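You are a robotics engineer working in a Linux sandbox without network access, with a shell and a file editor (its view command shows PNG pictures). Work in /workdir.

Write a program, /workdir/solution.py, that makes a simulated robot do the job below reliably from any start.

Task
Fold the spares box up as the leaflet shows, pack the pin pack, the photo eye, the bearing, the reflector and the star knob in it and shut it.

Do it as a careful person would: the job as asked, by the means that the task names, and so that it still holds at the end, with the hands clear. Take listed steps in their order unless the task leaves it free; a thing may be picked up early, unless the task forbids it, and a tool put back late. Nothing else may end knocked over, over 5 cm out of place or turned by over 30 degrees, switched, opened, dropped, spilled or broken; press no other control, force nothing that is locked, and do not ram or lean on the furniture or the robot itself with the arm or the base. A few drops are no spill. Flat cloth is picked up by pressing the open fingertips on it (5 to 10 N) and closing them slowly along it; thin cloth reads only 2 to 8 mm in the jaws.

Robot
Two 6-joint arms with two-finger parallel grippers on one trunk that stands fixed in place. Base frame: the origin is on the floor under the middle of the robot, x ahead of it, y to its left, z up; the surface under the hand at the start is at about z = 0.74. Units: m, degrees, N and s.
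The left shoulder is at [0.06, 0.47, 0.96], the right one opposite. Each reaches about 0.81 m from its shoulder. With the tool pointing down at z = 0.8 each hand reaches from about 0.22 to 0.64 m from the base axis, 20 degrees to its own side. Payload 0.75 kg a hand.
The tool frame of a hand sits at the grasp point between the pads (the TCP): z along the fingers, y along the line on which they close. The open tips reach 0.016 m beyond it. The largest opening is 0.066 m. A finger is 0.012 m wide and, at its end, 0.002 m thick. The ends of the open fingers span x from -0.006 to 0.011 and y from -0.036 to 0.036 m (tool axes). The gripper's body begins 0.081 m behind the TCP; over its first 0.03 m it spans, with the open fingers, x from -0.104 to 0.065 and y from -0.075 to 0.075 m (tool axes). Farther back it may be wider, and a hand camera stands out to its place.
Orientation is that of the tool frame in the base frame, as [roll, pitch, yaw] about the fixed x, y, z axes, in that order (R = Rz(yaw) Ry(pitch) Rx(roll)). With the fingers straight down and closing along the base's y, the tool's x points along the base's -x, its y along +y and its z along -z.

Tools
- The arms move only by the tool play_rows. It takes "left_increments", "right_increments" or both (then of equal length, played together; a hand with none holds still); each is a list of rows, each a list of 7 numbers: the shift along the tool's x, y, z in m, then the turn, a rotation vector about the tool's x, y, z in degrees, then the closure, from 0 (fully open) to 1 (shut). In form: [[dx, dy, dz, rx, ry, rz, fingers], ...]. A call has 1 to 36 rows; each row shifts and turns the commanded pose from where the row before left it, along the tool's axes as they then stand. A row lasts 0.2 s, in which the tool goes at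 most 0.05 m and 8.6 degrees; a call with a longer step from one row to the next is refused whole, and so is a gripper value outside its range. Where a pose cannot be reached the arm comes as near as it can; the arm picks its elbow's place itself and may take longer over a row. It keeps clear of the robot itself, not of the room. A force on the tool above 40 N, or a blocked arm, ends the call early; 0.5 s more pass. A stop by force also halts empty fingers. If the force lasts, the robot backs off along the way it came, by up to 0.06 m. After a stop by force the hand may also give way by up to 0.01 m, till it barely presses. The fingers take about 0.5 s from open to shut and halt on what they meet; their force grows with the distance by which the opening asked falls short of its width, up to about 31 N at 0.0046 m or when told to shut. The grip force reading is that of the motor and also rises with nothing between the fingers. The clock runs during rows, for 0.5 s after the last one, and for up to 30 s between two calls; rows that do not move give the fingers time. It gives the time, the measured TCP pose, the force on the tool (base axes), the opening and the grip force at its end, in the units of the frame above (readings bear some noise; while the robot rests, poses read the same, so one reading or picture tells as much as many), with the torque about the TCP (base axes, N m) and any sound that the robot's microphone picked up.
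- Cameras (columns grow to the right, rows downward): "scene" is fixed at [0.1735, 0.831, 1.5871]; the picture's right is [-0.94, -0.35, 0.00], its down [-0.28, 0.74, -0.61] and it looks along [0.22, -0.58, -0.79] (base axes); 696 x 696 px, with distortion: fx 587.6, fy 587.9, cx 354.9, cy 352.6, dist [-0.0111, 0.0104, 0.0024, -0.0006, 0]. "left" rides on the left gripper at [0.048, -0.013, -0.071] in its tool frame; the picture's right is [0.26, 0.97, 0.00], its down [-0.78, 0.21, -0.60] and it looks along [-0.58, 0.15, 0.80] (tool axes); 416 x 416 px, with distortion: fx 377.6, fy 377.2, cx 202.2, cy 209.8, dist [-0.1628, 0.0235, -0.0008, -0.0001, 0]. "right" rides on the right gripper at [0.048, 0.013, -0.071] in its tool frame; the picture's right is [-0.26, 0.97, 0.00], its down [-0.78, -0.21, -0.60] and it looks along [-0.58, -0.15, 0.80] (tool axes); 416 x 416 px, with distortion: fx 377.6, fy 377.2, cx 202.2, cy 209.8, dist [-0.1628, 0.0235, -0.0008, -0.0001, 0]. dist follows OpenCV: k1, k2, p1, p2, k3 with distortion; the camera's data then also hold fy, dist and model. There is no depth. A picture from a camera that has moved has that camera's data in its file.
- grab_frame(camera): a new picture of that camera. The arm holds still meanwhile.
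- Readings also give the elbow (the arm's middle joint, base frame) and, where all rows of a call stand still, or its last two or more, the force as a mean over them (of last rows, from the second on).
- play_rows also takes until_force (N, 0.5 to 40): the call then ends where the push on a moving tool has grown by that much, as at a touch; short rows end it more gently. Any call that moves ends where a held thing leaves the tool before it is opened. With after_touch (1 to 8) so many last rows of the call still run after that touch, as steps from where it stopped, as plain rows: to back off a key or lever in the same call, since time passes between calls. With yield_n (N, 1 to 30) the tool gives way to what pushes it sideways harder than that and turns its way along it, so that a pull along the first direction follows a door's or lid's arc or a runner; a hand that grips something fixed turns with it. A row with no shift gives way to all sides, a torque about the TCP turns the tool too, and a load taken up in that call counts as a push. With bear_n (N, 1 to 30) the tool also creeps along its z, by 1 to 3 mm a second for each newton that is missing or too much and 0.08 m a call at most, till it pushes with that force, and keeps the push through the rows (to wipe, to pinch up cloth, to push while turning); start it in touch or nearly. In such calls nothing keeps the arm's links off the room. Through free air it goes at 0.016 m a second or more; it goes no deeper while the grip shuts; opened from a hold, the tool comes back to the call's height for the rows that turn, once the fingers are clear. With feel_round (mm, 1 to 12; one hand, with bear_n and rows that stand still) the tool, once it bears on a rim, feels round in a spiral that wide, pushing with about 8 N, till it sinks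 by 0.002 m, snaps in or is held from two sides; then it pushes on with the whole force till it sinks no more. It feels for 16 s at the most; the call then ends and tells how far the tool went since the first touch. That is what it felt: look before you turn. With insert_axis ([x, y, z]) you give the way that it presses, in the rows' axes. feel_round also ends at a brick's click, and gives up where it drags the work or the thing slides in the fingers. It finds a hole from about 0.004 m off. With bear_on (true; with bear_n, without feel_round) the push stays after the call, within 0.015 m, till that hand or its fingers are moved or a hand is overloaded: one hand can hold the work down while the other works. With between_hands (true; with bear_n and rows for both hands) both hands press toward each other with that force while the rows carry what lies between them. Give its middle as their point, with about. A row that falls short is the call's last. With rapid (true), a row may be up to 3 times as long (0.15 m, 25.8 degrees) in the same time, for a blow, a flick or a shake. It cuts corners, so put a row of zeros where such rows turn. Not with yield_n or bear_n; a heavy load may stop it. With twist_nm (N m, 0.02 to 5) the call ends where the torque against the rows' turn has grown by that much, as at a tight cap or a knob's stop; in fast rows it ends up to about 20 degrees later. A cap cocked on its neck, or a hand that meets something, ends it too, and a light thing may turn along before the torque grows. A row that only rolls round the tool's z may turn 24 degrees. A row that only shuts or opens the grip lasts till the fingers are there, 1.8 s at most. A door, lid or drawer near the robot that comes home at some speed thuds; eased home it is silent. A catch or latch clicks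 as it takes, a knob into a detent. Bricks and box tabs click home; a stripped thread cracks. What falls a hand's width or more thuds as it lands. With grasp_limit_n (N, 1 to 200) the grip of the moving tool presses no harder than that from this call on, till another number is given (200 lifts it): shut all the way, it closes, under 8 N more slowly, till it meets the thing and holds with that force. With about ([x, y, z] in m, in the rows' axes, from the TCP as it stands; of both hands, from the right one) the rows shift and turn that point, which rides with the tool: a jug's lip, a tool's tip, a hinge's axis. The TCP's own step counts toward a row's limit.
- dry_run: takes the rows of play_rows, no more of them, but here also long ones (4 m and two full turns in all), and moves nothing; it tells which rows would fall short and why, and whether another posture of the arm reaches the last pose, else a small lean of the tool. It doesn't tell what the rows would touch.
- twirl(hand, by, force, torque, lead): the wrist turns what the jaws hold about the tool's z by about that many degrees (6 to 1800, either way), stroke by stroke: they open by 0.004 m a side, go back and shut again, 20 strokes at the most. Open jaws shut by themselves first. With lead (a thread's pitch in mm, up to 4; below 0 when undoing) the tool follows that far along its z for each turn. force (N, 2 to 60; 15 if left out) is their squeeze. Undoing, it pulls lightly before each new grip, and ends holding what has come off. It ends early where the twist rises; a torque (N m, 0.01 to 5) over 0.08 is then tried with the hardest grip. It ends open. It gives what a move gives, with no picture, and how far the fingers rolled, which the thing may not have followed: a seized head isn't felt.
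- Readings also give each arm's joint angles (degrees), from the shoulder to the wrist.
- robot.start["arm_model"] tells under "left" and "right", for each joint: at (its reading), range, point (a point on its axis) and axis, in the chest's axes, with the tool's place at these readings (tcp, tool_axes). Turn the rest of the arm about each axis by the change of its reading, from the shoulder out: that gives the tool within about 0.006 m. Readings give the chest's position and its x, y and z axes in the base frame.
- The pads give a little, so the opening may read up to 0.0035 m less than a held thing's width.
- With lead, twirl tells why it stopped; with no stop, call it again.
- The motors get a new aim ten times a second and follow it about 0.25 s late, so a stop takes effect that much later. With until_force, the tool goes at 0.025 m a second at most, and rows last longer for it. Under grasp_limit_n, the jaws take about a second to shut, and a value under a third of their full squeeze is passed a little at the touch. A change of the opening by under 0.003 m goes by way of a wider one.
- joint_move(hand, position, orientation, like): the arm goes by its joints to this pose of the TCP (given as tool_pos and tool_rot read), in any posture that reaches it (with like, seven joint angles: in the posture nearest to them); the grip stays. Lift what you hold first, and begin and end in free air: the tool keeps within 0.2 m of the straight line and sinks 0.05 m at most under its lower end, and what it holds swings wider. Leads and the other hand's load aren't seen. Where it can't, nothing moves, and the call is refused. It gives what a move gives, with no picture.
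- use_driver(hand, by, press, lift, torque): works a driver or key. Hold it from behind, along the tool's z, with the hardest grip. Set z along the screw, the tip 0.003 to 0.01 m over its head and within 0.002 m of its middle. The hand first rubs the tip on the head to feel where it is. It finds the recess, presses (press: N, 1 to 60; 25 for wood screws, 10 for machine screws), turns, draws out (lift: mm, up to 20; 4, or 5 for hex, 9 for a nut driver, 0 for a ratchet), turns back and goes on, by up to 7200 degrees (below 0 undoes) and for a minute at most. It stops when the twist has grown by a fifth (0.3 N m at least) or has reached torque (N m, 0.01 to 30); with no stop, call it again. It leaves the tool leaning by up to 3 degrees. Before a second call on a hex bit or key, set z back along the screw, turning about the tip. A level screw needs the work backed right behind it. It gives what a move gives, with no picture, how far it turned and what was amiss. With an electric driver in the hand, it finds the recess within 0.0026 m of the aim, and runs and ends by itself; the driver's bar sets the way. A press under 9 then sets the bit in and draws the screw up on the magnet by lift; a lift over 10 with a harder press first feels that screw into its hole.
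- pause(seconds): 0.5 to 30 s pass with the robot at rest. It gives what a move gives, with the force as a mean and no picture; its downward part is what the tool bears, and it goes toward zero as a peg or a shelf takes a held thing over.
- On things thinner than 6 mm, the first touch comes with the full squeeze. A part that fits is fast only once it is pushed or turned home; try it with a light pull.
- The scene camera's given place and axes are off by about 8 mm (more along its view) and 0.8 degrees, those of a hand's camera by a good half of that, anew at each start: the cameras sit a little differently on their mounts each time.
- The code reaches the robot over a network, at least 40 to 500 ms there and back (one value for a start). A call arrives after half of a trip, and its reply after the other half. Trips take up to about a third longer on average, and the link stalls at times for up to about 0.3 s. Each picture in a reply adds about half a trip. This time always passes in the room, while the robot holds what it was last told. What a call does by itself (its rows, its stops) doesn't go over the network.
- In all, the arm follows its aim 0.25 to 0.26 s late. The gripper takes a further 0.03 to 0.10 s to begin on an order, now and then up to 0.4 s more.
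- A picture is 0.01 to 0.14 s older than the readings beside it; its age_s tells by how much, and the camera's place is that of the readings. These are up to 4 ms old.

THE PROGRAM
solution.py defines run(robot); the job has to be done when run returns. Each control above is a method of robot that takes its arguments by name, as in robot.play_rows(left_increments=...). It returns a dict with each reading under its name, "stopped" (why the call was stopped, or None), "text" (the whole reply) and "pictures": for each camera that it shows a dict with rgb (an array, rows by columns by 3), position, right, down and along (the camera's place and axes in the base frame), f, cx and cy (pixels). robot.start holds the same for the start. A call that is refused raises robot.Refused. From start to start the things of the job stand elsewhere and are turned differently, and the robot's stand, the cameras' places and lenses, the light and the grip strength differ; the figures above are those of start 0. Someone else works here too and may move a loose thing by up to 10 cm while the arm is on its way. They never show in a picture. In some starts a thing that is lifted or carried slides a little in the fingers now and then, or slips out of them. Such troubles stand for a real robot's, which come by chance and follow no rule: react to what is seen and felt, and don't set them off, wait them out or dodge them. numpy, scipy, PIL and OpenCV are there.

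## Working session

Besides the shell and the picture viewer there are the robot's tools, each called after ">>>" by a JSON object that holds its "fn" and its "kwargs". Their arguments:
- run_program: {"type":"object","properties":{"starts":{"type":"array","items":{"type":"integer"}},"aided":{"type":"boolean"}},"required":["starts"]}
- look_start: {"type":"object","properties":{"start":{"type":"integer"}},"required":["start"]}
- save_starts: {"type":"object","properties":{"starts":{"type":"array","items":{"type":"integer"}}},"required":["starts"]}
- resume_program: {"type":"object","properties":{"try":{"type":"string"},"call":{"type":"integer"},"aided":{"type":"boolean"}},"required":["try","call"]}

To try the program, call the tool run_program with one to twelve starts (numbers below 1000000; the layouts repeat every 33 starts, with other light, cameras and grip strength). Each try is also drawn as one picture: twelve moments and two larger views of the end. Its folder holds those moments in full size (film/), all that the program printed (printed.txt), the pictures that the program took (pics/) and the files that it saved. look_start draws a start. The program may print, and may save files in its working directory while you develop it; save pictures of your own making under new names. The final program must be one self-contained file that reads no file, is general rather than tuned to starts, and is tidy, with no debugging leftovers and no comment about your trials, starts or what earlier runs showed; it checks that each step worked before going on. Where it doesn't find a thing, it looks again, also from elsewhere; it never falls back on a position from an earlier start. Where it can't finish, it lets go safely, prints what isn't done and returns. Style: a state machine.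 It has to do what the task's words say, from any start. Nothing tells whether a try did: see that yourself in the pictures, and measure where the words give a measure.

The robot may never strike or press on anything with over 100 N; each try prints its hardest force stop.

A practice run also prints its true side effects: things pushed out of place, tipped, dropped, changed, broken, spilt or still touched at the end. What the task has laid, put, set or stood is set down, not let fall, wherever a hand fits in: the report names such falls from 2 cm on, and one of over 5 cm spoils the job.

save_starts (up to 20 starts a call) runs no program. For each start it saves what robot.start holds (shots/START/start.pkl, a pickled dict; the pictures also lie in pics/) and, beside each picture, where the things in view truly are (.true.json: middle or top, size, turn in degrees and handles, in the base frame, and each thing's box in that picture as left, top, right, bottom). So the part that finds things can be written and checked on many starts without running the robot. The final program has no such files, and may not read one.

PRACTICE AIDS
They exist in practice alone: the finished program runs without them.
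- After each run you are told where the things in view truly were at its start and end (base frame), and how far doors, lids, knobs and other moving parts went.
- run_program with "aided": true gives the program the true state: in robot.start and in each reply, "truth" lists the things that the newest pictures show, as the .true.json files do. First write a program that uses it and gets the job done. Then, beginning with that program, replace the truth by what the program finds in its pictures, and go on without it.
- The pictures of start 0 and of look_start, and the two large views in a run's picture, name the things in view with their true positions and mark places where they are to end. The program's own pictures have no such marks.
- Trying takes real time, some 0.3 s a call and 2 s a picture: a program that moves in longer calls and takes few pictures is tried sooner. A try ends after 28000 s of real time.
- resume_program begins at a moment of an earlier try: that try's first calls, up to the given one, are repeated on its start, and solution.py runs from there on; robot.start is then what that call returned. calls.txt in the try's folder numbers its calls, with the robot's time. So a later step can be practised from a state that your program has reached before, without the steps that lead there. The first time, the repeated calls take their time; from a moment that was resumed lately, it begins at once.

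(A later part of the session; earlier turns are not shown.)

```bash
cd /workdir; cat lib/j_handle.py
```

```text
# ---------------------------------------------------------------- moving parts and the box about

def peering(p, R):
    """The pose from which the hand camera has a gripping place in full view."""
    return p - 62 * R[:, 2] + 33 * R[:, 0], R


def grip_pose(part, place, yaw, pitch, roll=0):
    """The pose in which a part that lies at a place is held: pitched along the part, and rolled across it."""
    level = part.level + 5 * abs(sin(pitch)) + part.width / 2 * abs(sin(roll))
    return place + level * Z, rot(roll * heading(yaw)) @ tool(yaw, pitch, yaw)


def awkwardness(part, pitch):
    """How much margin it is worth to hold a part at the handiest pitch instead of this one."""
    return abs(pitch - 12) / (8 if part.period else 3)


Grip = namedtuple('Grip', 'merit hand yaw pitch roll')


class Handler(Bench):
    """Takes and sets down the parts, and carries the box."""

    # ---- parts

    @property
    def leeway(self):
        """How much tighter than usual a grip may be after repeated trouble."""
        return 3 * min(self.stuck, 3)

    def grips(self, part, box=None):
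        """The ways to grip a part where it lies beside the box, the best first."""
        cloud, found = self.obstacles(box=box, without=part), []
        rolls = [roll for roll in (0, -12, 12, -20, 20) if part.level + part.width * abs(sin(roll)) < part.height - 3]
        for hand in HANDS:
            outwards = bearing(part.p - SHOULDER[hand])
            yaws = part.yaw + vec(0, 180) if part.period else outwards + vec(0, -30, 30, -60, 60, -90, 90)
            for yaw, pitch, roll in product(yaws, (15, 5, 24, 33, 40, -15, -30), rolls if part.period else [0]):
                p, R = grip_pose(part, part.p, yaw, pitch, roll)
                margin = self.ease(hand, [(p, R), (p + 40 * Z, R), peering(p, R)], cloud, part.width + 24)
                if margin > 1 - self.leeway:
                    merit = margin - awkwardness(part, pitch) - abs(roll) / 2 - abs(wrap(yaw - outwards)) / 60
                    found.append(Grip(merit, hand, yaw, pitch, roll))
        return sorted(found, reverse=True)

    def take(self, part, grip):
        """Looks at a part from close by and lifts it. Tells whether it did; if the part lies otherwise, the grip needs planning anew."""
        hand, arm, expected, turned = grip.hand, self.arm[grip.hand], part.p, part.yaw
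        self.rest(OTHER[hand])
        self.travel(hand, *peering(*grip_pose(part, part.p, *grip[2:])), WIDEST)
        if not self.spot(part, self.picture(hand), 45):
            self.seek(part, hand)
            if np.linalg.norm(part.p - expected) > 12:
                return False
            self.travel(hand, *peering(*grip_pose(part, part.p, *grip[2:])), WIDEST)
            self.spot(part, self.picture(hand), 10, 0.2)
        turned = wrap(part.yaw - turned, 180) if part.period else 0
        p, R = grip_pose(part, part.p, grip.yaw + turned, grip.pitch, grip.roll)
        if (np.linalg.norm(part.p - expected) > 25 or abs(turned) > 20
                or min(room(hand, p + up * Z, R) for up in (0, 34)) < 0.5 or stoop(hand, p, R) < -1 - self.leeway):
            return False
        self.move(**{hand: [to(p + 34 * Z, R, min(WIDEST, part.width + (10 if part.packed else 24)))]}, stride=20, free=True)
        self.move(**{hand: [to(p + 6 * Z, R), to(p), to()]}, stride=9)
        if arm.pose[0][2] > p[2] + 6:
            raise Trouble(f'the fingers came down on the {part.name}')
        self.move(**{hand: [to(gap=0), to(), to(), to()]}, grip=20)
        if not (part.height if part.fallen or self.stuck > 1 else part.width) - 4 < arm.opening < part.width + 5:
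            raise Trouble(f'the {part.name} is not rightly in the fingers')
        arm.load, self.origin = part, (part.p, p, R)
        part.p = part.packed = None
        self.move(**{hand: [to(p + 22 * Z)]}, stride=8, free=True)
        if not arm.laden:
            raise Trouble(f'the {part.name} has slipped')
        return True

    def set_down(self, hand, place, p, R):
        """From just above a place: lowers the held part onto it, lets go and lifts the hand."""
        arm = self.arm[hand]
        part = arm.load
        if not arm.laden:
            raise Trouble(f'the {part.name} has slipped')
        self.move(**{hand: [to(p + 12 * Z, R)]}, stride=10, free=True)
        self.move(**{hand: [to(p - 1.5 * Z), to()]}, stride=3)
        if arm.pose[0][2] > p[2] + 15 and place is not self.origin[0]:
            raise Trouble(f'the {part.name} has come down on something')
        self.note(part, place, bearing(-R[:, 0]))
        arm.load, arm.gap = None, arm.opening
        self.move(**{hand: [to(gap=arm.opening + 9), to(), to(), to(p + 30 * Z)]}, stride=10)
        self.move(**{hand: [to(*raised(hand, p, R, 75))]}, free=True)

    def free_hand(self, hand):
        """Puts back what a hand holds and draws the hand back. Gives the part that has slipped from it, if one has."""
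        arm = self.arm[hand]
        if arm.laden:
            place, p, R = self.origin
            self.travel(hand, p + 25 * Z, R)
            self.set_down(hand, place, p, R)
        part, arm.load = arm.load, None
        if part:
            part.p, part.fallen = arm.pose[0] * (1, 1, 0), True
        self.withdraw(hand)
        return part

    def free_spots(self, part, hand, keep_out):
        """Places on the table for a part, lying along the line from the shoulder, the handiest first."""
        spots = Raster((self.table.near + 30, self.table.right + 30), (720, 620), 14).points.reshape(-1, 3)
        reach = np.linalg.norm((spots - SHOULDER[hand])[:, :2], axis=1)
        cost = np.maximum(reach - 480, 0) + 0.3 * np.linalg.norm(spots - part.p, axis=1)
        usable = (reach < 710) & (outside(keep_out, spots) > 36)
        others = self.obstacles(without=part)
        others = others[others[:, 2] < 60, :2]
        for spacing in (34, 24):
            for spot in spots[usable][cost[usable].argsort()]:
                yaw = bearing(spot - SHOULDER[hand])
                points = part.points(spot, yaw)
                if (self.table.margin(points).min() > 18 and outside(keep_out, points).min() > spacing - 6
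                        and np.linalg.norm(others[:, None] - points[:, :2], axis=2).min() > spacing):
                    yield spot, yaw

    def shift(self, part, keep_out, later, giver, taker):
        """The giver moves a part outside an outline, to where the taker can get it beside the later box; tells whether there was a way."""
        cloud, walls, wanted = self.obstacles(without=part), box_cloud(later), max(1, 6 - self.leeway)
        grips = sorted({grip.pitch: grip for grip in reversed(self.grips(part)) if grip.hand == giver}.values(), reverse=True)
        for spot, outwards in self.free_spots(part, taker, keep_out) if grips else ():
            again = ((grip_pose(part, spot, outwards, pitch), awkwardness(part, pitch)) for pitch in (15, 24, 33))
            if all(self.ease(taker, [pose, peering(*pose)], np.r_[cloud, walls], part.width + 24) < wanted + max(0, awkward - 2)
                   for pose, awkward in again):
                continue
            for change, grip, lying in product((0, -12, 12), grips, (outwards, outwards + 180)):
                p, R = grip_pose(part, spot, lying, grip.pitch + change)
                if grip.merit > grips[0].merit - 6 and self.ease(giver, [(p, R), (p + 40 * Z, R)], cloud, part.width + 12) > wanted:
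                    if self.take(part, grip):
                        self.travel(giver, p + 25 * Z, R, height=part.level + 36)
                        self.set_down(giver, spot, p, R)
                    return True
        return False

    def berth(self, part, lying, pitch):
        """A part's place in the box, and the pose that holds it there."""
        place = self.box.at(*part.berth, CARD)
        return place, *grip_pose(part, place, self.box.yaw + lying, pitch)

    def packing_plan(self, part):
        """The best grip with which a part can be put into its berth, with the hand's heading and pitch there."""
        cloud, plans, margins = self.obstacles(without=part), [], {}
        for hand, lying, pitch in product(HANDS, (90, -90), (15, 5, 21, -10)):
            _, p, R = self.berth(part, lying, pitch)
            margin = min(self.ease(hand, [(p, R)], cloud[cloud[:, 2] > 55], part.width + 5),
                         self.ease(hand, [(p + 65 * Z, R)], cloud, part.width, part))
            if margin > 0:
                margins[hand, lying, pitch] = margin - abs(wrap(lying - bearing(p - SHOULDER[hand]))) / 30
        for grip, ((hand, lying, pitch), margin) in product(self.grips(part), margins.items()):
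            if hand == grip.hand and abs(pitch - grip.pitch) <= 12 and abs(grip.roll) <= 12:
                plans.append((grip.merit + margin - abs(pitch - grip.pitch) / 4, grip, lying, pitch))
        return max(plans)[1:] if plans else None

    def stow(self, part, grip, lying, pitch):
        """Puts a part into its berth, and looks how it lies there."""
        hand = grip.hand
        if not self.take(part, grip):
            return
        _, p, R = self.berth(part, lying, pitch)
        self.travel(hand, p + 60 * Z, R, height=p[2] + 60)
        self.look(hand, 'scene', shift=4, enough=0.4)
        place, p, R = self.berth(part, lying, pitch)
        self.move(**{hand: [to(p + 52 * Z, R)]}, free=True)
        self.set_down(hand, place, p, R)
        self.travel(hand, *peering(part.p + 45 * Z, R), WIDEST)
        if not self.spot(part, self.look(hand, shift=4, enough=0.4), 35, 0.15):
            part.fallen = True
            self.seek(part, hand)

    # ---- the box

    def courses(self, goal, cloud):
        """Runs of boxes from where the box stands to a goal that keep it clear of things and of the robot, the plainest first."""
        def spare(b):
            x = (b.p + points @ b.R.T)[:, 0]
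            return vec(outside(outline, b.local(low)).min(), x[points[:, 2] > 12].min() - PLATFORM_EDGE, (x.min() - 80) / 2)
        box = self.box
        points, low = box.local(box_cloud(box)), cloud[cloud[:, 2] < 60]
        start, end = (np.r_[b.at(0, 60)[:2], b.yaw] for b in (box, goal))
        outline, found = hull_of(points), []
        wanted = np.minimum(15, spare(box) - 2)
        turns = [turn for turn in wrap(goal.yaw - box.yaw) + vec(0, -360, 360) if abs(turn) < 250]
        for via, turn in product([None, *product((370, 410, 330, 450), (200, 280, 360, 440, 120))], turns):
            end[2] = start[2] + turn
            keys = [start, end] if via is None else [start, np.r_[via, start[2]], np.r_[via, end[2]], end]
            stands = np.concatenate([np.linspace(a, b, int(max(np.linalg.norm((b - a)[:2]) / 30, abs(b - a)[2] / 8)) + 2)[1:]
                                     for a, b in zip(keys, keys[1:])])
            boxes = [Box(vec(x, y, 0) - rot(yaw * Z) @ vec(0, 60, 0), rot(yaw * Z), box.fold) for x, y, yaw in stands]
            found.append((min(0, *((spare(b) - wanted).min() for b in boxes)), boxes))
        return sorted(found, key=lambda f: -f[0])

    def carry(self, goal):
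        """Pinches a side that stands up and carries the box by it."""
        cloud, plans = self.obstacles(box=False), []
        holds = [(hand, (sign, mark, yaw, pitch)) for hand in HANDS for pitch in (0, -15, 15, -30) for yaw in (-90, 90)
                 for sign, mark in ((-1, '-'), (1, '+')) if self.box.fold['side' + mark] > 60]

        def pinch(box, sign, mark, yaw, pitch):
            fold = box.fold['side' + mark]
            fold += np.clip(91 - fold, 0, 6)
            return (box.at(sign * (86.5 + 22 * cos(fold)), 45, CARD / 2 + 22 * sin(fold)),
                    box.R @ tool(yaw, sign * (fold - 90), 0) @ rot(pitch * Y))
        for (lack, boxes), (hand, hold) in product(self.courses(goal, cloud), holds):
            plans.append((lack + self.ease(hand, [pinch(b, *hold) for b in [self.box] + boxes], cloud, 30), boxes, hand, hold))
            if plans[-1][0] > 7:
                break
        margin, boxes, hand, hold = max(plans, key=lambda plan: plan[0])
        if margin < -10:
            raise Trouble('there is no way to carry the box')
        self.rest(OTHER[hand])
        p, R = pinch(self.box, *hold)
        self.travel(hand, p - 55 * R[:, 2], R, WIDEST)
        self.look(hand, shift=4)
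        p, R = pinch(self.box, *hold)
        self.move(**{hand: [to(p - 35 * R[:, 2], R, 30), to(p)]}, stride=10, free=True)
        self.move(**{hand: [to(gap=0), to(), to()]}, grip=200)
        if not 0.7 < self.arm[hand].opening < 6:
            raise Trouble('the side of the box is not in the fingers')
        path = [pinch(b, *hold) for b in [self.box] + boxes]
        self.move(**{hand: [to(p + 4 * Z, R) for p, R in path] + [to(*path[-1])]}, stride=16, turn=4.5, holding=True)
        self.belief.expect_box(goal.p, goal.yaw)
        p, R = path[-1]
        self.move(**{hand: [to(gap=30), to(), to(), to(p - 55 * R[:, 2])]}, stride=15, free=True)
        self.look(hand, 'scene', shift=8)

    def back_off(self, part):
        """Carries the box a little way, to where it leaves the hands most room at a part."""
        cloud = self.obstacles(box=False)
        places = [Box(self.box.p + 70 * heading(a), self.box.R, self.box.fold) for a in range(0, 360, 45)]
        places = [box for box in places if self.table.margin(box.p) > 70 and self.courses(box, cloud)[0][0] > -3]
        if places:
            self.carry(max(places, key=lambda box: max((grip.merit for grip in self.grips(part, box)), default=-99)))

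    def drag(self, p):
        """Slides the flat blank under a fingertip."""
        cloud, plans = self.obstacles(box=False), []
        start = self.box.at(0, 55, CARD)
        end = start + p - self.box.p
        for hand, lean in product(HANDS, (0, 15, 30)):
            outwards = bearing(start - SHOULDER[hand])
            R = tool(outwards, lean, outwards)
            plans.append((self.ease(hand, [(start, R), (start + 50 * Z, R), (end, R)], cloud, 0) - lean / 10, hand, lean, R))
        _, hand, _, R = max(plans, key=lambda plan: plan[0])
        self.rest(OTHER[hand])
        self.travel(hand, start + 50 * Z, R, 0)
        self.move(**{hand: [to(start), to(push=-8 * Z), to(end), to(), to(push=0)]}, stride=8)
        self.belief.expect_box(self.box.p + (self.arm[hand].pose[0] - start))
        self.move(**{hand: [to(end + 70 * Z)]}, free=True)
        self.look(hand, 'scene', shift=12)

    def hold(self, hand, y, lean, force):
        """Presses the base down with the shut fingers of one hand, which leans away to its own side."""
        if self.arm[hand].push.any():
            return
        R = tool(0, lean, 90 * MIRROR[hand])
        self.rest(OTHER[hand])
        self.travel(hand, self.box.at(0, y, 75), self.box.R @ R, WIDEST)
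        self.look(hand, 'scene', shift=4)
        self.move(**{hand: [to(gap=0), to(), to(self.box.at(0, y, CARD + 5), self.box.R @ R)]}, stride=14, free=True, grip=200)
        self.move(**{hand: [to(self.box.at(0, y, CARD)), to(push=-force * Z)]}, stride=4)

    def let_go(self, hand):
        arm = self.arm[hand]
        if arm.push.any():
            self.move(**{hand: [to(push=0), to(arm.p + 75 * Z)]}, stride=15, free=True)
```

```bash
cd /workdir; cat lib/l_job.py
```

```text
# ---------------------------------------------------------------- the job, as a state machine

MOST_TROUBLES = 24
READY_TO_PACK = {**dict.fromkeys(CREASES, 90), 'back': 43, 'lid': 2, 'flap': 45}


class Job(Folder):
    """Each state looks at what is still to do, does one step of it, checks that step and names the next state."""

    # What each state is for, and how often it may come up.
    STATES = {
        'survey': ('finding the box and the parts', 6),
        'calibrate': ('matching the hands to the cameras', 6),
        'make_room': ('moving the parts out of the way', 20),
        'fold_sides': ('folding up the sides', 45),
        'clear_stand': ('making room for the folded box', 12),
        'fold_front_ears': ('folding in the front ears', 20),
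        'lift_front': ('lifting the front wall', 18),
        'roll_front': ('rolling the front wall in', 9),
        'fold_back_ears': ('folding in the back ears', 12),
        'crease_lid': ('creasing the wings and the flap', 50),
        'raise_back': ('raising the back wall', 10),
        'pack': ('packing the parts', 28),
        'shut': ('shutting the lid', 6),
    }

    def __init__(self, robot):
        super().__init__(robot)
        self.state, self.visits, self.troubles, self.shaken = 'survey', Counter(), 0, False
        self.calibrated, self.origin = set(), None

    def run(self):
        while self.state:
            self.visits[self.state] += not self.shaken
            if self.visits[self.state] > self.STATES[self.state][1] or self.troubles > MOST_TROUBLES:
                return self.give_up()
            self.step()
        print('The box is folded, packed and shut.')

    def step(self):
        """Whatever goes wrong in a step, the next one first frees the hands and takes stock."""
        try:
            if self.shaken:
                self.recover()
            else:
                before, self.state, self.stuck = self.state, getattr(self, self.state)(), 0
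                if self.state != before:
                    self.worked = {}
        except Exception as trouble:
            print(f'Trouble while {self.STATES[self.state][0]}: {trouble}')
            self.troubles, self.stuck, self.shaken = self.troubles + 1, self.stuck + 1, True

    def recover(self):
        """Frees the hands, looks for what has slipped from them, and takes stock."""
        for hand, part in [(hand, self.free_hand(hand)) for hand in ('right', 'left')]:
            if part:
                self.seek(part, hand)
        self.rest('right', 'left')
        if self.box_found:
            self.take_stock()
        self.shaken = False

    def give_up(self):
        states = list(self.STATES)
        print('Not done: ' + ', '.join(self.STATES[state][0] for state in states[states.index(self.state):]) + '.')
        for action, hand in product((self.free_hand, self.rest), ('right', 'left')):
            try:
                action(hand)
            except Exception as trouble:
                print(f'Trouble while letting go: {trouble}')

    def take_stock(self):
        """With the arms at rest: finds the box and the parts anew, and the table's edges while the blank is untouched.

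        If the scene camera misses the box time and again, the hand cameras look for it.
        """
        view = self.picture('scene')
        if not (self.find_box(view) or self.stuck > 2 and any(map(self.find_box, self.overlooks()))):
            raise Trouble('the box is not to be seen')
        if not self.visits['make_room']:
            self.table = Table(view)
        self.find_parts(view)

    # ---- where the box is worked on

    def stand(self, fold=None):
        """The box squared up before the robot, where both arms reach it and its wings lie on the table."""
        x = max(self.table.near + 134, 388)
        return Box(vec(x, 2 - 0.85 * (x - 388), 0), np.eye(3), {**self.box.fold, **(fold or {})})

    def sweep_of(self, *boxes):
        """The outline of the table that the box covers on its way through these places."""
        return hull_of(np.concatenate([np.r_[box_cloud(box), [box.at(0, -195 if box.fold['front'] < 60 else -100)]] for box in boxes]))

    def shift_one(self, parts, *boxes):
        """Moves one of the parts out of the box's way to its stand through these places, if need be from hand to hand.

        Tells whether there was a way.
        """
        way, later = self.sweep_of(self.box, *boxes, self.stand({'side-': 85, 'side+': 85})), self.stand(READY_TO_PACK)
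        return any(self.shift(part, way, later, 'right', 'right') or self.shift(part, way, later, 'left', 'left')
                   or all(grip.hand == 'left' for grip in self.grips(part))
                   and self.shift(part, self.sweep_of(self.box), self.box, 'left', 'right') for part in parts)

    def must_shift(self, parts, *boxes):
        """If the parts stay out of reach time and again, the box gives way to them first."""
        if self.stuck > 2 and max(self.box.fold['side-'], self.box.fold['side+']) > 60 and not self.grips(parts[0]):
            self.back_off(parts[0])
        if not self.shift_one(parts, *boxes):
            raise Trouble(f'there is no way to move the {parts[0].name}')

    def clear_way(self, *boxes):
        """Moves one part that lies in the box's way through these places, if any does; tells whether one did."""
        self.hunt_parts()
        way = self.sweep_of(self.box, *boxes)
        in_the_way = [part for part in self.parts if not part.packed and outside(way, part.points()).min() < 14]
        if in_the_way:
            self.must_shift(in_the_way, *boxes)
        return bool(in_the_way)

    def bring(self, goal):
        for hand in HANDS:
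            self.let_go(hand)
        if self.clear_way(goal):
            return
        if max(self.box.fold['side-'], self.box.fold['side+']) > 60:
            self.carry(goal)
        else:
            self.drag(goal.p)

    def in_place(self, nearer=34):
        """Tells whether the box is at its stand, or at most so much nearer; if not, takes a step to bring it there."""
        x, y, _ = self.box.p - self.stand().p
        if -nearer < x < 20 and abs(y) < 25 and abs(self.box.yaw) < 6:
            return True
        self.bring(self.stand())
        return False

    # ---- the states

    def survey(self):
        self.rest(*HANDS)
        self.take_stock()
        return 'calibrate'

    def calibrate(self):
        """Each hand camera sees the blank from three postures, which tells how far that arm's readings are off."""
        hand = next(hand for hand in HANDS if hand not in self.calibrated)
        self.rest(OTHER[hand])
        target = min((self.box.at(0, y) for y in (-70, 200)), key=lambda p: p[1] if hand == 'right' else 0)
        options, used = self.viewpoints(hand, target, (230, 300, 380, 460, 540)), []
        for _ in range(min(5, len(options))):
            choice = max(options, key=lambda o: -o[0] / 4 + (min(np.linalg.norm(o[2] - wrist) for wrist in used) if used
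                                                            else -abs(o[2][0]) - abs(o[2][2])))
            options = [option for option in options if option is not choice]
            self.travel(hand, *choice[1], WIDEST)
            if self.sight_box(hand):
                used.append(choice[2])
            if len(used) == 3:
                break
        else:
            raise Trouble(f'the {hand} camera does not see the box well')
        self.calibrated.add(hand)
        if len(self.calibrated) < len(HANDS):
            return 'calibrate'
        self.rest(hand)
        self.take_stock()
        return 'make_room'

    def make_room(self):
        """Working the sides draws the blank to and fro, so it needs some room."""
        shifted = [Box(self.box.at(x, 0), self.box.R) for x in (-30, 20)]
        return 'make_room' if self.clear_way(*shifted) else 'fold_sides'

    def fold_sides(self):
        """The nearer side comes first, as working the farther one draws the blank towards the table's edge."""
        least = 85 if self.visits['fold_sides'] < 24 else 80
        sides = [name for name in ('side-', 'side+') if self.box.fold[name] < least]
        sides.sort(key=lambda name: self.box.on(name, *PANELS[name][1])[0])
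        if not sides:
            return 'clear_stand'
        for name in sorted(sides, key=lambda name: name not in self.lifted and self.box.fold[name] < 30):
            margin, crease = self.plan_crease('left', name, self.box)
            if margin > (0 if crease.fold else 2):
                self.work(crease)
                return 'fold_sides'
        turning = max(self.box.fold['side-'], self.box.fold['side+']) > 60
        places = [Box(vec(max(self.table.near + 150, 388), y, 0), np.eye(3) if turning else self.box.R, self.box.fold)
                  for y in sorted(range(20, 381, 60), key=lambda y: abs(y - self.box.p[1]))]
        self.bring(max(places, key=lambda box: min(8, max(self.plan_crease('left', name, box)[0] for name in sides))))
        return 'fold_sides'

    def clear_stand(self):
        """Parts that the folded box would hem in are moved while the hands can still get at them."""
        self.hunt_parts()
        later = self.stand(READY_TO_PACK)
        hemmed = [part for part in self.parts if all(grip.merit < 3 for grip in self.grips(part, later))]
        if self.visits['clear_stand'] < 9 and self.stuck < 2 and self.shift_one(hemmed):
            return 'clear_stand'
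        return 'fold_front_ears'

    def fold_front_ears(self):
        """They are left short of square, so that they spring against the front wall and stay clear of the inner wall."""
        ears = [name for name in ('front ear-', 'front ear+') if self.box.fold[name] < 72]
        if not ears:
            self.let_go('left')
            return 'lift_front'
        if self.in_place():
            self.hold('left', 70, 35, 20)
            margin, pitches = self.plan_ear(ears[0])
            if margin > 0:
                self.turn_ear(ears[0], pitches, 1.5 if self.box.fold[ears[0]] < 55 else 5)
            else:
                self.bring(self.stand())
        return 'fold_front_ears'

    def lift_front(self):
        """The inner wall is lifted a little, so that a finger can get under it."""
        if 'inner' in self.lifted or sum(self.box.fold[name] for name in ROLLED_IN) > 9:
            return 'roll_front'
        if self.in_place():
            self.work(self.plan_crease('right', 'inner', self.box)[1])
        return 'lift_front'

    def roll_front(self):
        """The wall is locked once both tabs have clicked, or once it has stood several pressings."""
        standing = self.box.fold['front'] > 75
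        if standing and (self.clicks >= 2 or self.visits['roll_front'] > 5):
            self.lock_front()
            self.let_go('left')
            return 'fold_back_ears'
        if self.in_place():
            self.hold('left', 5, 43, 21)
            if standing:
                self.straddle_front()
            else:
                self.roll()
            self.press_home()
        return 'roll_front'

    def fold_back_ears(self):
        ears = [name for name in ('back ear-', 'back ear+') if self.box.fold[name] < 88]
        if not ears:
            self.let_go('right')
            return 'crease_lid'
        if self.in_place(9):
            self.hold('right', -8, 30, 18)
            self.sweep(ears[0])
        return 'fold_back_ears'

    def crease_lid(self):
        """The wings are bent well past square to clear the sides; the flap stays springy, as its spring holds the lid shut.

        An upright wing's angle is hard to see, so the more often it has been flattened, the less it needs to show.
        """
        names = [name for name, least in (('wing-', 92.5), ('wing+', 92.5), ('flap', 43))
                 if self.box.fold[name] < least - 2.5 * min(self.flattened[name], 6)]
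        if not names:
            return 'raise_back'
        margin, crease = self.plan_crease('left', names[0], self.box)
        if margin > 0:
            self.work(crease, 95 if names[0] == 'flap' else 135)
        else:
            self.bring(self.stand())
        return 'crease_lid'

    def raise_back(self):
        fold = self.box.fold
        if fold['back'] > 32:
            self.let_go('right')
            return 'pack'
        if self.in_place():
            self.hold('right', -8, 30, 18)
            if fold['back'] + 0.77 * fold['lid'] < 8:
                self.lift_lid()
            else:
                self.push_up()
        return 'raise_back'

    def askew(self, part):
        """Tells whether a packed part lies where the wings, the flap, the back ears or the parts still to come need room."""
        x, y, _ = self.box.local(part.points()).T
        crowding = any(np.abs(part.packed[0][:2] - part.berth) > (8, 14)) and not all(other.packed for other in self.parts)
        return crowding or np.abs(x).max() > 73 or y.min() < -64 or y.max() > 68

    def pack(self):
        """Parts that lie askew in the box are set right first, as long as that goes well."""
        self.hunt_parts()
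        loose = [part for part in self.parts if not part.packed]
        askew = [part for part in self.parts if part.packed and self.askew(part) and self.visits['pack'] < 16 and self.stuck < 2]
        if (askew or loose) and not self.in_place():
            return 'pack'
        for part in askew + loose:
            if plan := self.packing_plan(part):
                self.stow(part, *plan)
                return 'pack'
        if loose:
            self.must_shift(loose)
        return 'pack' if loose else 'shut'

    def shut(self):
        """The lid is shut if it lies level some time after the hands have left it."""
        if self.box.fold['lid'] + self.box.fold['back'] < 175:
            if not self.in_place():
                return 'shut'
            self.lean_lid()
            self.tuck()
        self.rest('left')
        self.wait(8)
        self.look_at_front(shift=6, enough=0.4)
        if self.box.fold['lid'] + self.box.fold['back'] < 175:
            return 'shut'
        self.rest(*HANDS)
        return None


def run(robot):
    Job(robot).run()
```

```bash
cd /workdir; ls runs/084_start104 runs/084_start104/pics | head -50; cat runs/084_start104/printed.txt | head; cat tmp/relook.py; cat lib/x_dev.py
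```

```text
runs/084_start104:
calls.txt
film
film.png
pics
printed.txt
solution.py

runs/084_start104/pics:
000_left.json
000_left.png
000_right.json
000_right.png
000_scene.json
000_scene.png
006_scene.json
006_scene.png
009_left.json
009_left.png
011_left.json
011_left.png
016_left.json
016_left.png
022_right.json
022_right.png
025_right.json
025_right.png
028_right.json
028_right.png
030_scene.json
030_scene.png
033_right.json
033_right.png
035_right.json
035_right.png
041_left.json
041_left.png
047_right.json
047_right.png
052_left.json
052_left.png
054_left.json
054_left.png
057_left.json
057_left.png
059_scene.json
059_scene.png
061_right.json
061_right.png
064_right.json
Trouble while moving the parts out of the way: the pin pack is not where it was
Trouble while moving the parts out of the way: the pin pack is not where it was
Trouble while moving the parts out of the way: the pin pack is not where it was
Trouble while moving the parts out of the way: the pin pack is not where it was
Trouble while moving the parts out of the way: the pin pack is not where it was
Trouble while moving the parts out of the way: the pin pack is not where it was
Trouble while moving the parts out of the way: the pin pack is not where it was
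Trouble while moving the parts out of the way: the pin pack is not where it was
Trouble while moving the parts out of the way: the pin pack is not where it was
Trouble while moving the parts out of the way: the pin pack is not where it was
"""relook.py RUN [from to]: refits the logged looks from the logged priors"""
exec(open('/workdir/tmp/lg.py').read())
import time
def groups(L):
    G=[]
    for e in L:
        if G and G[-1][-1]['n']==e['n']-1 and e['cam']!=G[-1][-1]['cam'] and len(G[-1])<2: G[-1].append(e)
        else: G.append([e])
    return G
def conv(u):
    if OLD or not u or isinstance(next(iter(u.values()))[0],dict): return u
    r={k:[{k:a} for a in v] for k,v in u.items() if k not in('front','top') and not(k=='inner' and 'front' in u)}
    if 'front' in u: r['f']=[dict(zip(('front','top','inner'),o)) for o in ((89,80,99),(50,50,47),(51,31,69),(45,5,20),(25,3,15),(3,0,12))]
    return r
OLD=os.environ.get('OLD')
if OLD: exec(compile(''.join(open(f).read() for f in sorted(glob.glob('/workdir/lib_063/[a-w]_*.py'))),'lib','exec'))
def refit(grp,shift=5):
    g=Bench.__new__(Bench); g.belief=belief(grp[0]); g.unsure=conv(grp[0]['unsure']); views=[]; g.belief.__dict__.setdefault('locked',{}); g.worked=grp[0].get('worked') or {k:np.arange(min(o[k] for o in v)-15,max(o[k] for o in v)+21,5) for v in g.unsure.values() for k in v[0]}
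    for e in grp:
        v=view(e,g.belief); views.append(v)
        g.readings=e['last']; g.arm={h:Arm(g,h) for h in HANDS}; g.mask(v)
    g.belief.expect_box(shift=shift,turn=shift/2.5); g.belief.loosen_folds(1.0)
    b=g.best_fit(g.belief,views)
    for v in views: b.place(v)
    return b,views
def overlay(b,v,size=520):
    rim=visible_rim(b.box,v); uv=rim.uv; off,found,hid=find_borders(v,rim,3) if len(uv) else ([],[],[])
    im=v.rgb; o=np.zeros(2)
    if v.camera=='scene': u=np.clip(v.project(b.box.at(0,60)).astype(int),150,546); o=u-150; im=im[o[1]:o[1]+300,o[0]:o[0]+300]
    k=size/len(im); im=cv2.resize(im,(size,size),interpolation=cv2.INTER_CUBIC)
    for q,d,f,h in zip(uv,off,found,hid): cv2.circle(im,tuple(((q-o+.5)*k).astype(int)),1,(0,255,0) if f and abs(d)<1.5 else (0,0,255) if h else (255,0,0),-1)
    return im
if __name__=='__main__':
  for run in sys.argv[1].split(','):
    L=log(run); lo,hi=map(int,sys.argv[2:4]) if len(sys.argv)>2 else (19,9999); ims=[]
    for grp in groups(L):
        e=grp[-1]
        if not lo<=e['n']<=hi: continue
        t=time.process_time(); b,views=refit(grp); seen={TN[k[11:]] for x in grp for k in x['truth'] if k[11:] in TN}
        bad=' '.join(f"{k}={b.box.fold[k]:.0f}({a:.0f},was {belief(grp[0]).box.fold[k]:.0f}; {b.matched[NAMES.index(k)]}/{b.missed[NAMES.index(k)]})" for k,a in e['fold'].items() if abs(a-b.box.fold[k])>5 and k in seen)
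        if bad or len(sys.argv)>2: print(run[-7:],e['n'],'+'.join(x['cam'][0] for x in grp),f'{b.matched.sum()}/{b.missed.sum()} {time.process_time()-t:.1f}s',bad)
        if len(sys.argv)>4: ims+=[label(overlay(b,v),e['n']) for v in views]
    if ims: sheet(ims,cols=min(3,len(ims)),size=520)


import pickle, sys, time, traceback
ASSIST=False
LIMIT={'roll_front':3,'crease_lid':20,'fold_back_ears':6,'raise_back':6,'pack':14}; SKIP=set()
np.set_printoptions(precision=1,suppress=True,linewidth=200)
TN={'left side':'side-','right side':'side+','left front ear':'front ear-','right front ear':'front ear+','left back ear':'back ear-','right back ear':'back ear+','front wall':'front','wall top':'top','inner wall':'inner','back wall':'back','lid':'lid','left lid wing':'wing-','right lid wing':'wing+','lid flap':'flap'}
PARTN=('pin pack','photo eye','bearing','reflector','star knob')
KINDS=('Belief','Arm','Table','Part','Job')
def freeze(o,memo):
    if type(o).__name__ in KINDS:
        if id(o) not in memo:
            memo[id(o)]=d={'__kind':type(o).__name__}
            d.update({k:freeze(v,memo) for k,v in o.__dict__.items() if k not in('robot','readings')})
        return memo[id(o)]
    if type(o) is dict: return {k:freeze(v,memo) for k,v in o.items()}
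    if type(o) in(list,tuple): return type(o)(freeze(v,memo) for v in o)
    return o
def thaw(o,memo):
    if type(o) is dict and '__kind' in o:
        if id(o) not in memo:
            C=globals()[o['__kind']]; memo[id(o)]=x=C.__new__(C)
            x.__dict__.update({k:thaw(v,memo) for k,v in o.items() if k!='__kind'})
        return memo[id(o)]
    if type(o) is dict: return {k:thaw(v,memo) for k,v in o.items()}
    if type(o) in(list,tuple): return type(o)(thaw(v,memo) for v in o)
    return o
def to_metres(p):
    return [float(v) for v in (p + TABLE_HEIGHT * Z) / 1000]
def slim(r): return {k:v for k,v in r.items() if k not in('pictures','truth','arm_model')}
LOG=open('log.txt','w')
def say(*a,loud=False):
    print(*a,file=LOG,flush=True)
    if loud: _print(*a)
_print=print
class Spy:
    def __init__(s,robot): s.r=robot; s.start=robot.start; s.Refused=robot.Refused; s.log=[]; s.parts={}; s.last=robot.start; s.fold=dict.fromkeys(CREASES,0.0); s.box=None; s.n=0; s.note(robot.start); s.job=None; s.seen={}; s.calls=[]
    def note(s,r):
        for t in r.get('truth',[]):
            if t['name'] in PARTN: s.parts[t['name']]=t
            if t['name']=='spares box': s.box=t
            elif t['name'][11:] in TN: s.fold[TN[t['name'][11:]]]=t['now']; getattr(s,'seen',{})[TN[t['name'][11:]]]=s.n
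    def __getattr__(s,name):
        if name=='seen': raise AttributeError
        def call(**kw):
            r=getattr(s.r,name)(**kw); s.n+=1
            if name=='grab_frame':
                s.note(r); c=kw['camera']; pic=dict(r['pictures'][c]); pic['png']=cv2.imencode('.png',pic.pop('rgb'))[1].tobytes()
                s.log.append(dict(tag=s.job.state,cam=c,pic=pic,n=s.n,last=slim(s.last),truth={t['name']:t for t in r.get('truth',[])},fold=dict(s.fold),belief=freeze(s.job.belief.copy(),{}),unsure=dict(s.job.unsure),worked=dict(s.job.worked)))
            else:
                s.last=r; fr=sys._getframe(1); names=[]
                while fr and len(names)<4: names.append(fr.f_code.co_name); fr=fr.f_back
                s.calls.append(dict(n=s.n,who=names,kw=kw,r=slim(r),cmd={h:(a.p,a.R,a.gap,a.push) for h,a in s.job.arm.items()},off={h:s.job.belief.offsets(h) for h in HANDS},box=(s.job.box.p,s.job.box.R)))
                for l in r['text'].split('\n'):
                    if l and not l.startswith(('time:','left_','right_','chest','stops so')) and 'joints allow' not in l: say(f'   MSG#{s.n}',l[:130])
            return r
        return call
def truth_line(g):
    s=g.robot; b=g.box
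    if not s.box: return ''
    d=from_metres(s.box['centre'])-b.p
    return f"err{d[:2]} {wrap(s.box['yaw']-b.yaw):.1f} "+' '.join(f'{k}={b.fold[k]:.0f}({a:.0f})' for k,a in s.fold.items() if abs(a-b.fold[k])>3.5 and s.seen.get(k,-9)>s.n-3)
def spy_on(C,name,after=None,before=None):
    f=getattr(C,name)
    def g(self,*a,**k):
        if before: before(self,*a,**k)
        r=f(self,*a,**k)
        if after: after(self,r,*a,**k)
        return r
    setattr(C,name,g)
def believed(g,belief,views):
    say(f"  #{g.robot.n} look {'+'.join(v.camera[0] for v in views)} {belief.matched.sum()}/{belief.missed.sum()} {truth_line(g)}",' '.join(f'->{k}={belief.box.fold[k]:.0f}' for k in g._u))
def assist(g):
    s=g.robot
    for k,a in s.fold.items():
        if s.seen.get(k,-9)>s.n-2 and abs(a-g.box.fold[k])>15:
            say(f'  WRONG {k} {g.box.fold[k]:.0f}->{a:.0f}')
            if ASSIST: g.belief.expect_fold(k,a,2)
spy_on(Bench,'believe',after=lambda g,r,b,v:(believed(g,b,v),assist(g)),before=lambda g,b,v:setattr(g,'_u',[k for o in g.unsure.values() for k in o[0]]))
def fitted(g,r,*a,**k):
    if r.agreement()<0.55: say(f'  #{g.robot.n} poor fit {r.matched.sum()}/{r.missed.sum()}')
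spy_on(Bench,'best_fit',after=fitted)
for nm in ('stow','take'): spy_on(Handler,nm,before=lambda g,*a,nm=nm:say(f' #{g.robot.n} {nm}',a[0].name,a[0].p[:2],*([a[1].hand,np.array(a[1][2:]),*a[2:]] if nm!='shift' else [])))
for nm in ('carry','drag'): spy_on(Handler,nm,before=lambda g,a,nm=nm:say(f' #{g.robot.n} {nm} from',g.box.p[:2],round(g.box.yaw),'to',getattr(a,'p',a)[:2]))
spy_on(Folder,'work',before=lambda g,c,*a:say(f' #{g.robot.n} work {c.name} {c.fold:.0f} along{c.along} pitch{c.pitch} at',g.box.p[:2],round(g.box.yaw)))
for nm in ('turn_ear','sweep','roll','straddle_front','lift_lid','push_up','lean_lid','tuck'): spy_on(Folder,nm,before=lambda g,*a,nm=nm:say(f' #{g.robot.n} {nm}',*a))
spy_on(Rig,'insist',after=lambda g,r,h,*a:say('   insist',h,r,g.arm[h].push))
def spotted(g,r,p,view,reach,*a):
    s=SPY[0]; t=s.parts.get(p.name)
    if view.camera!='scene' or not r or not t or np.linalg.norm((from_metres(t['centre'])-p.p)[:2])>12: say(f'   spot {p.name} {view.camera[0]} {r}',*([p.p[:2],'err',(from_metres(t['centre'])-p.p)[:2],round(wrap(t['yaw']-p.yaw,180)) if p.period else '',f"z{t['centre'][2]*1000-740:.0f} tilt{t['tilt']}"] if t and p.p is not None else []))
spy_on(Bench,'spot',after=spotted)
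SPY=[]
def print(*a,**k):
    if k: return _print(*a,**k)
    e=sys.exc_info()[1]
    if e is not None and not isinstance(e,Trouble): say('EXC',traceback.format_exc()[-900:],loud=True)
    say(f'#{SPY[0].n}',*[str(x).replace('Trouble while ','').split('; the comm')[0][:110] for x in a],loud=True)
def stepping(g):
    s=g.robot
    pickle.dump(dict(job=freeze(g,{}),readings=slim(g.readings),n=s.n,fold=s.fold,box=s.box,parts=s.parts),open(f'ck_{s.n}.pkl','wb'))
    tag='recover' if g.shaken else g.state
    if tag!=getattr(s,'tag_'): say(f"#{s.n} t={g.readings['time']:.0f} [{time.time()-T0:.0f}s cpu {time.process_time()-C0:.0f}] {tag}",loud=False); s.tag_=tag
    if not g.shaken and g.visits[g.state]>=LIMIT.get(g.state,99) and g.state in SKIP:
        say(f'#{s.n} SKIP {g.state}',loud=True); g.state=list(g.STATES)[list(g.STATES).index(g.state)+1]
        for h in HANDS: g.let_go(h)
    if STOP and g.state==STOP and not g.shaken: raise KeyboardInterrupt
spy_on(Job,'step',before=stepping)
def run(robot):
    global T0,C0
    T0=time.time(); C0=time.process_time(); spy=Spy(robot); spy.tag_=None; SPY[:]=[spy]
    if RESUME:
        import base64; st=min((pickle.loads(base64.b64decode(r)) for r in RESUME.split()),key=lambda st:abs(st['readings']['time']-robot.start['time'])/100+np.linalg.norm(np.subtract(st['readings']['left_tool_pos'],robot.start['left_tool_pos']))+np.linalg.norm(np.subtract(st['readings']['right_tool_pos'],robot.start['right_tool_pos']))); say('resumed',st['n'],st['readings']['time'],robot.start['time']); g=thaw(st['job'],{}); g.robot=spy; g.readings=st['readings']; spy.fold,spy.box,spy.n,spy.parts=st['fold'],st['box'],st['n'],st['parts']
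        for old,new in zip(g.parts,spare_parts()): old.__dict__.update({k:v for k,v in new.__dict__.items() if k not in('p','yaw','packed','fallen')})
    else: g=Job(spy)
    spy.job=g
    import os; say('cwd',os.getcwd(),sys.argv)
    if 'variant' in globals(): say('variant',variant(g),loud=True)
    try: main(g) if 'main' in globals() else g.run()
    except KeyboardInterrupt: pass
    except Exception: say(traceback.format_exc()[-1500:],loud=True)
    finally:
        say(f"END #{spy.n} t={g.readings['time']:.0f} real {time.time()-T0:.0f}s cpu {time.process_time()-C0:.0f}s",g.state,dict(g.visits),loud=True)
        pickle.dump(spy.log,open('log.pkl','wb')); pickle.dump(spy.calls,open('calls.pkl','wb'))
```

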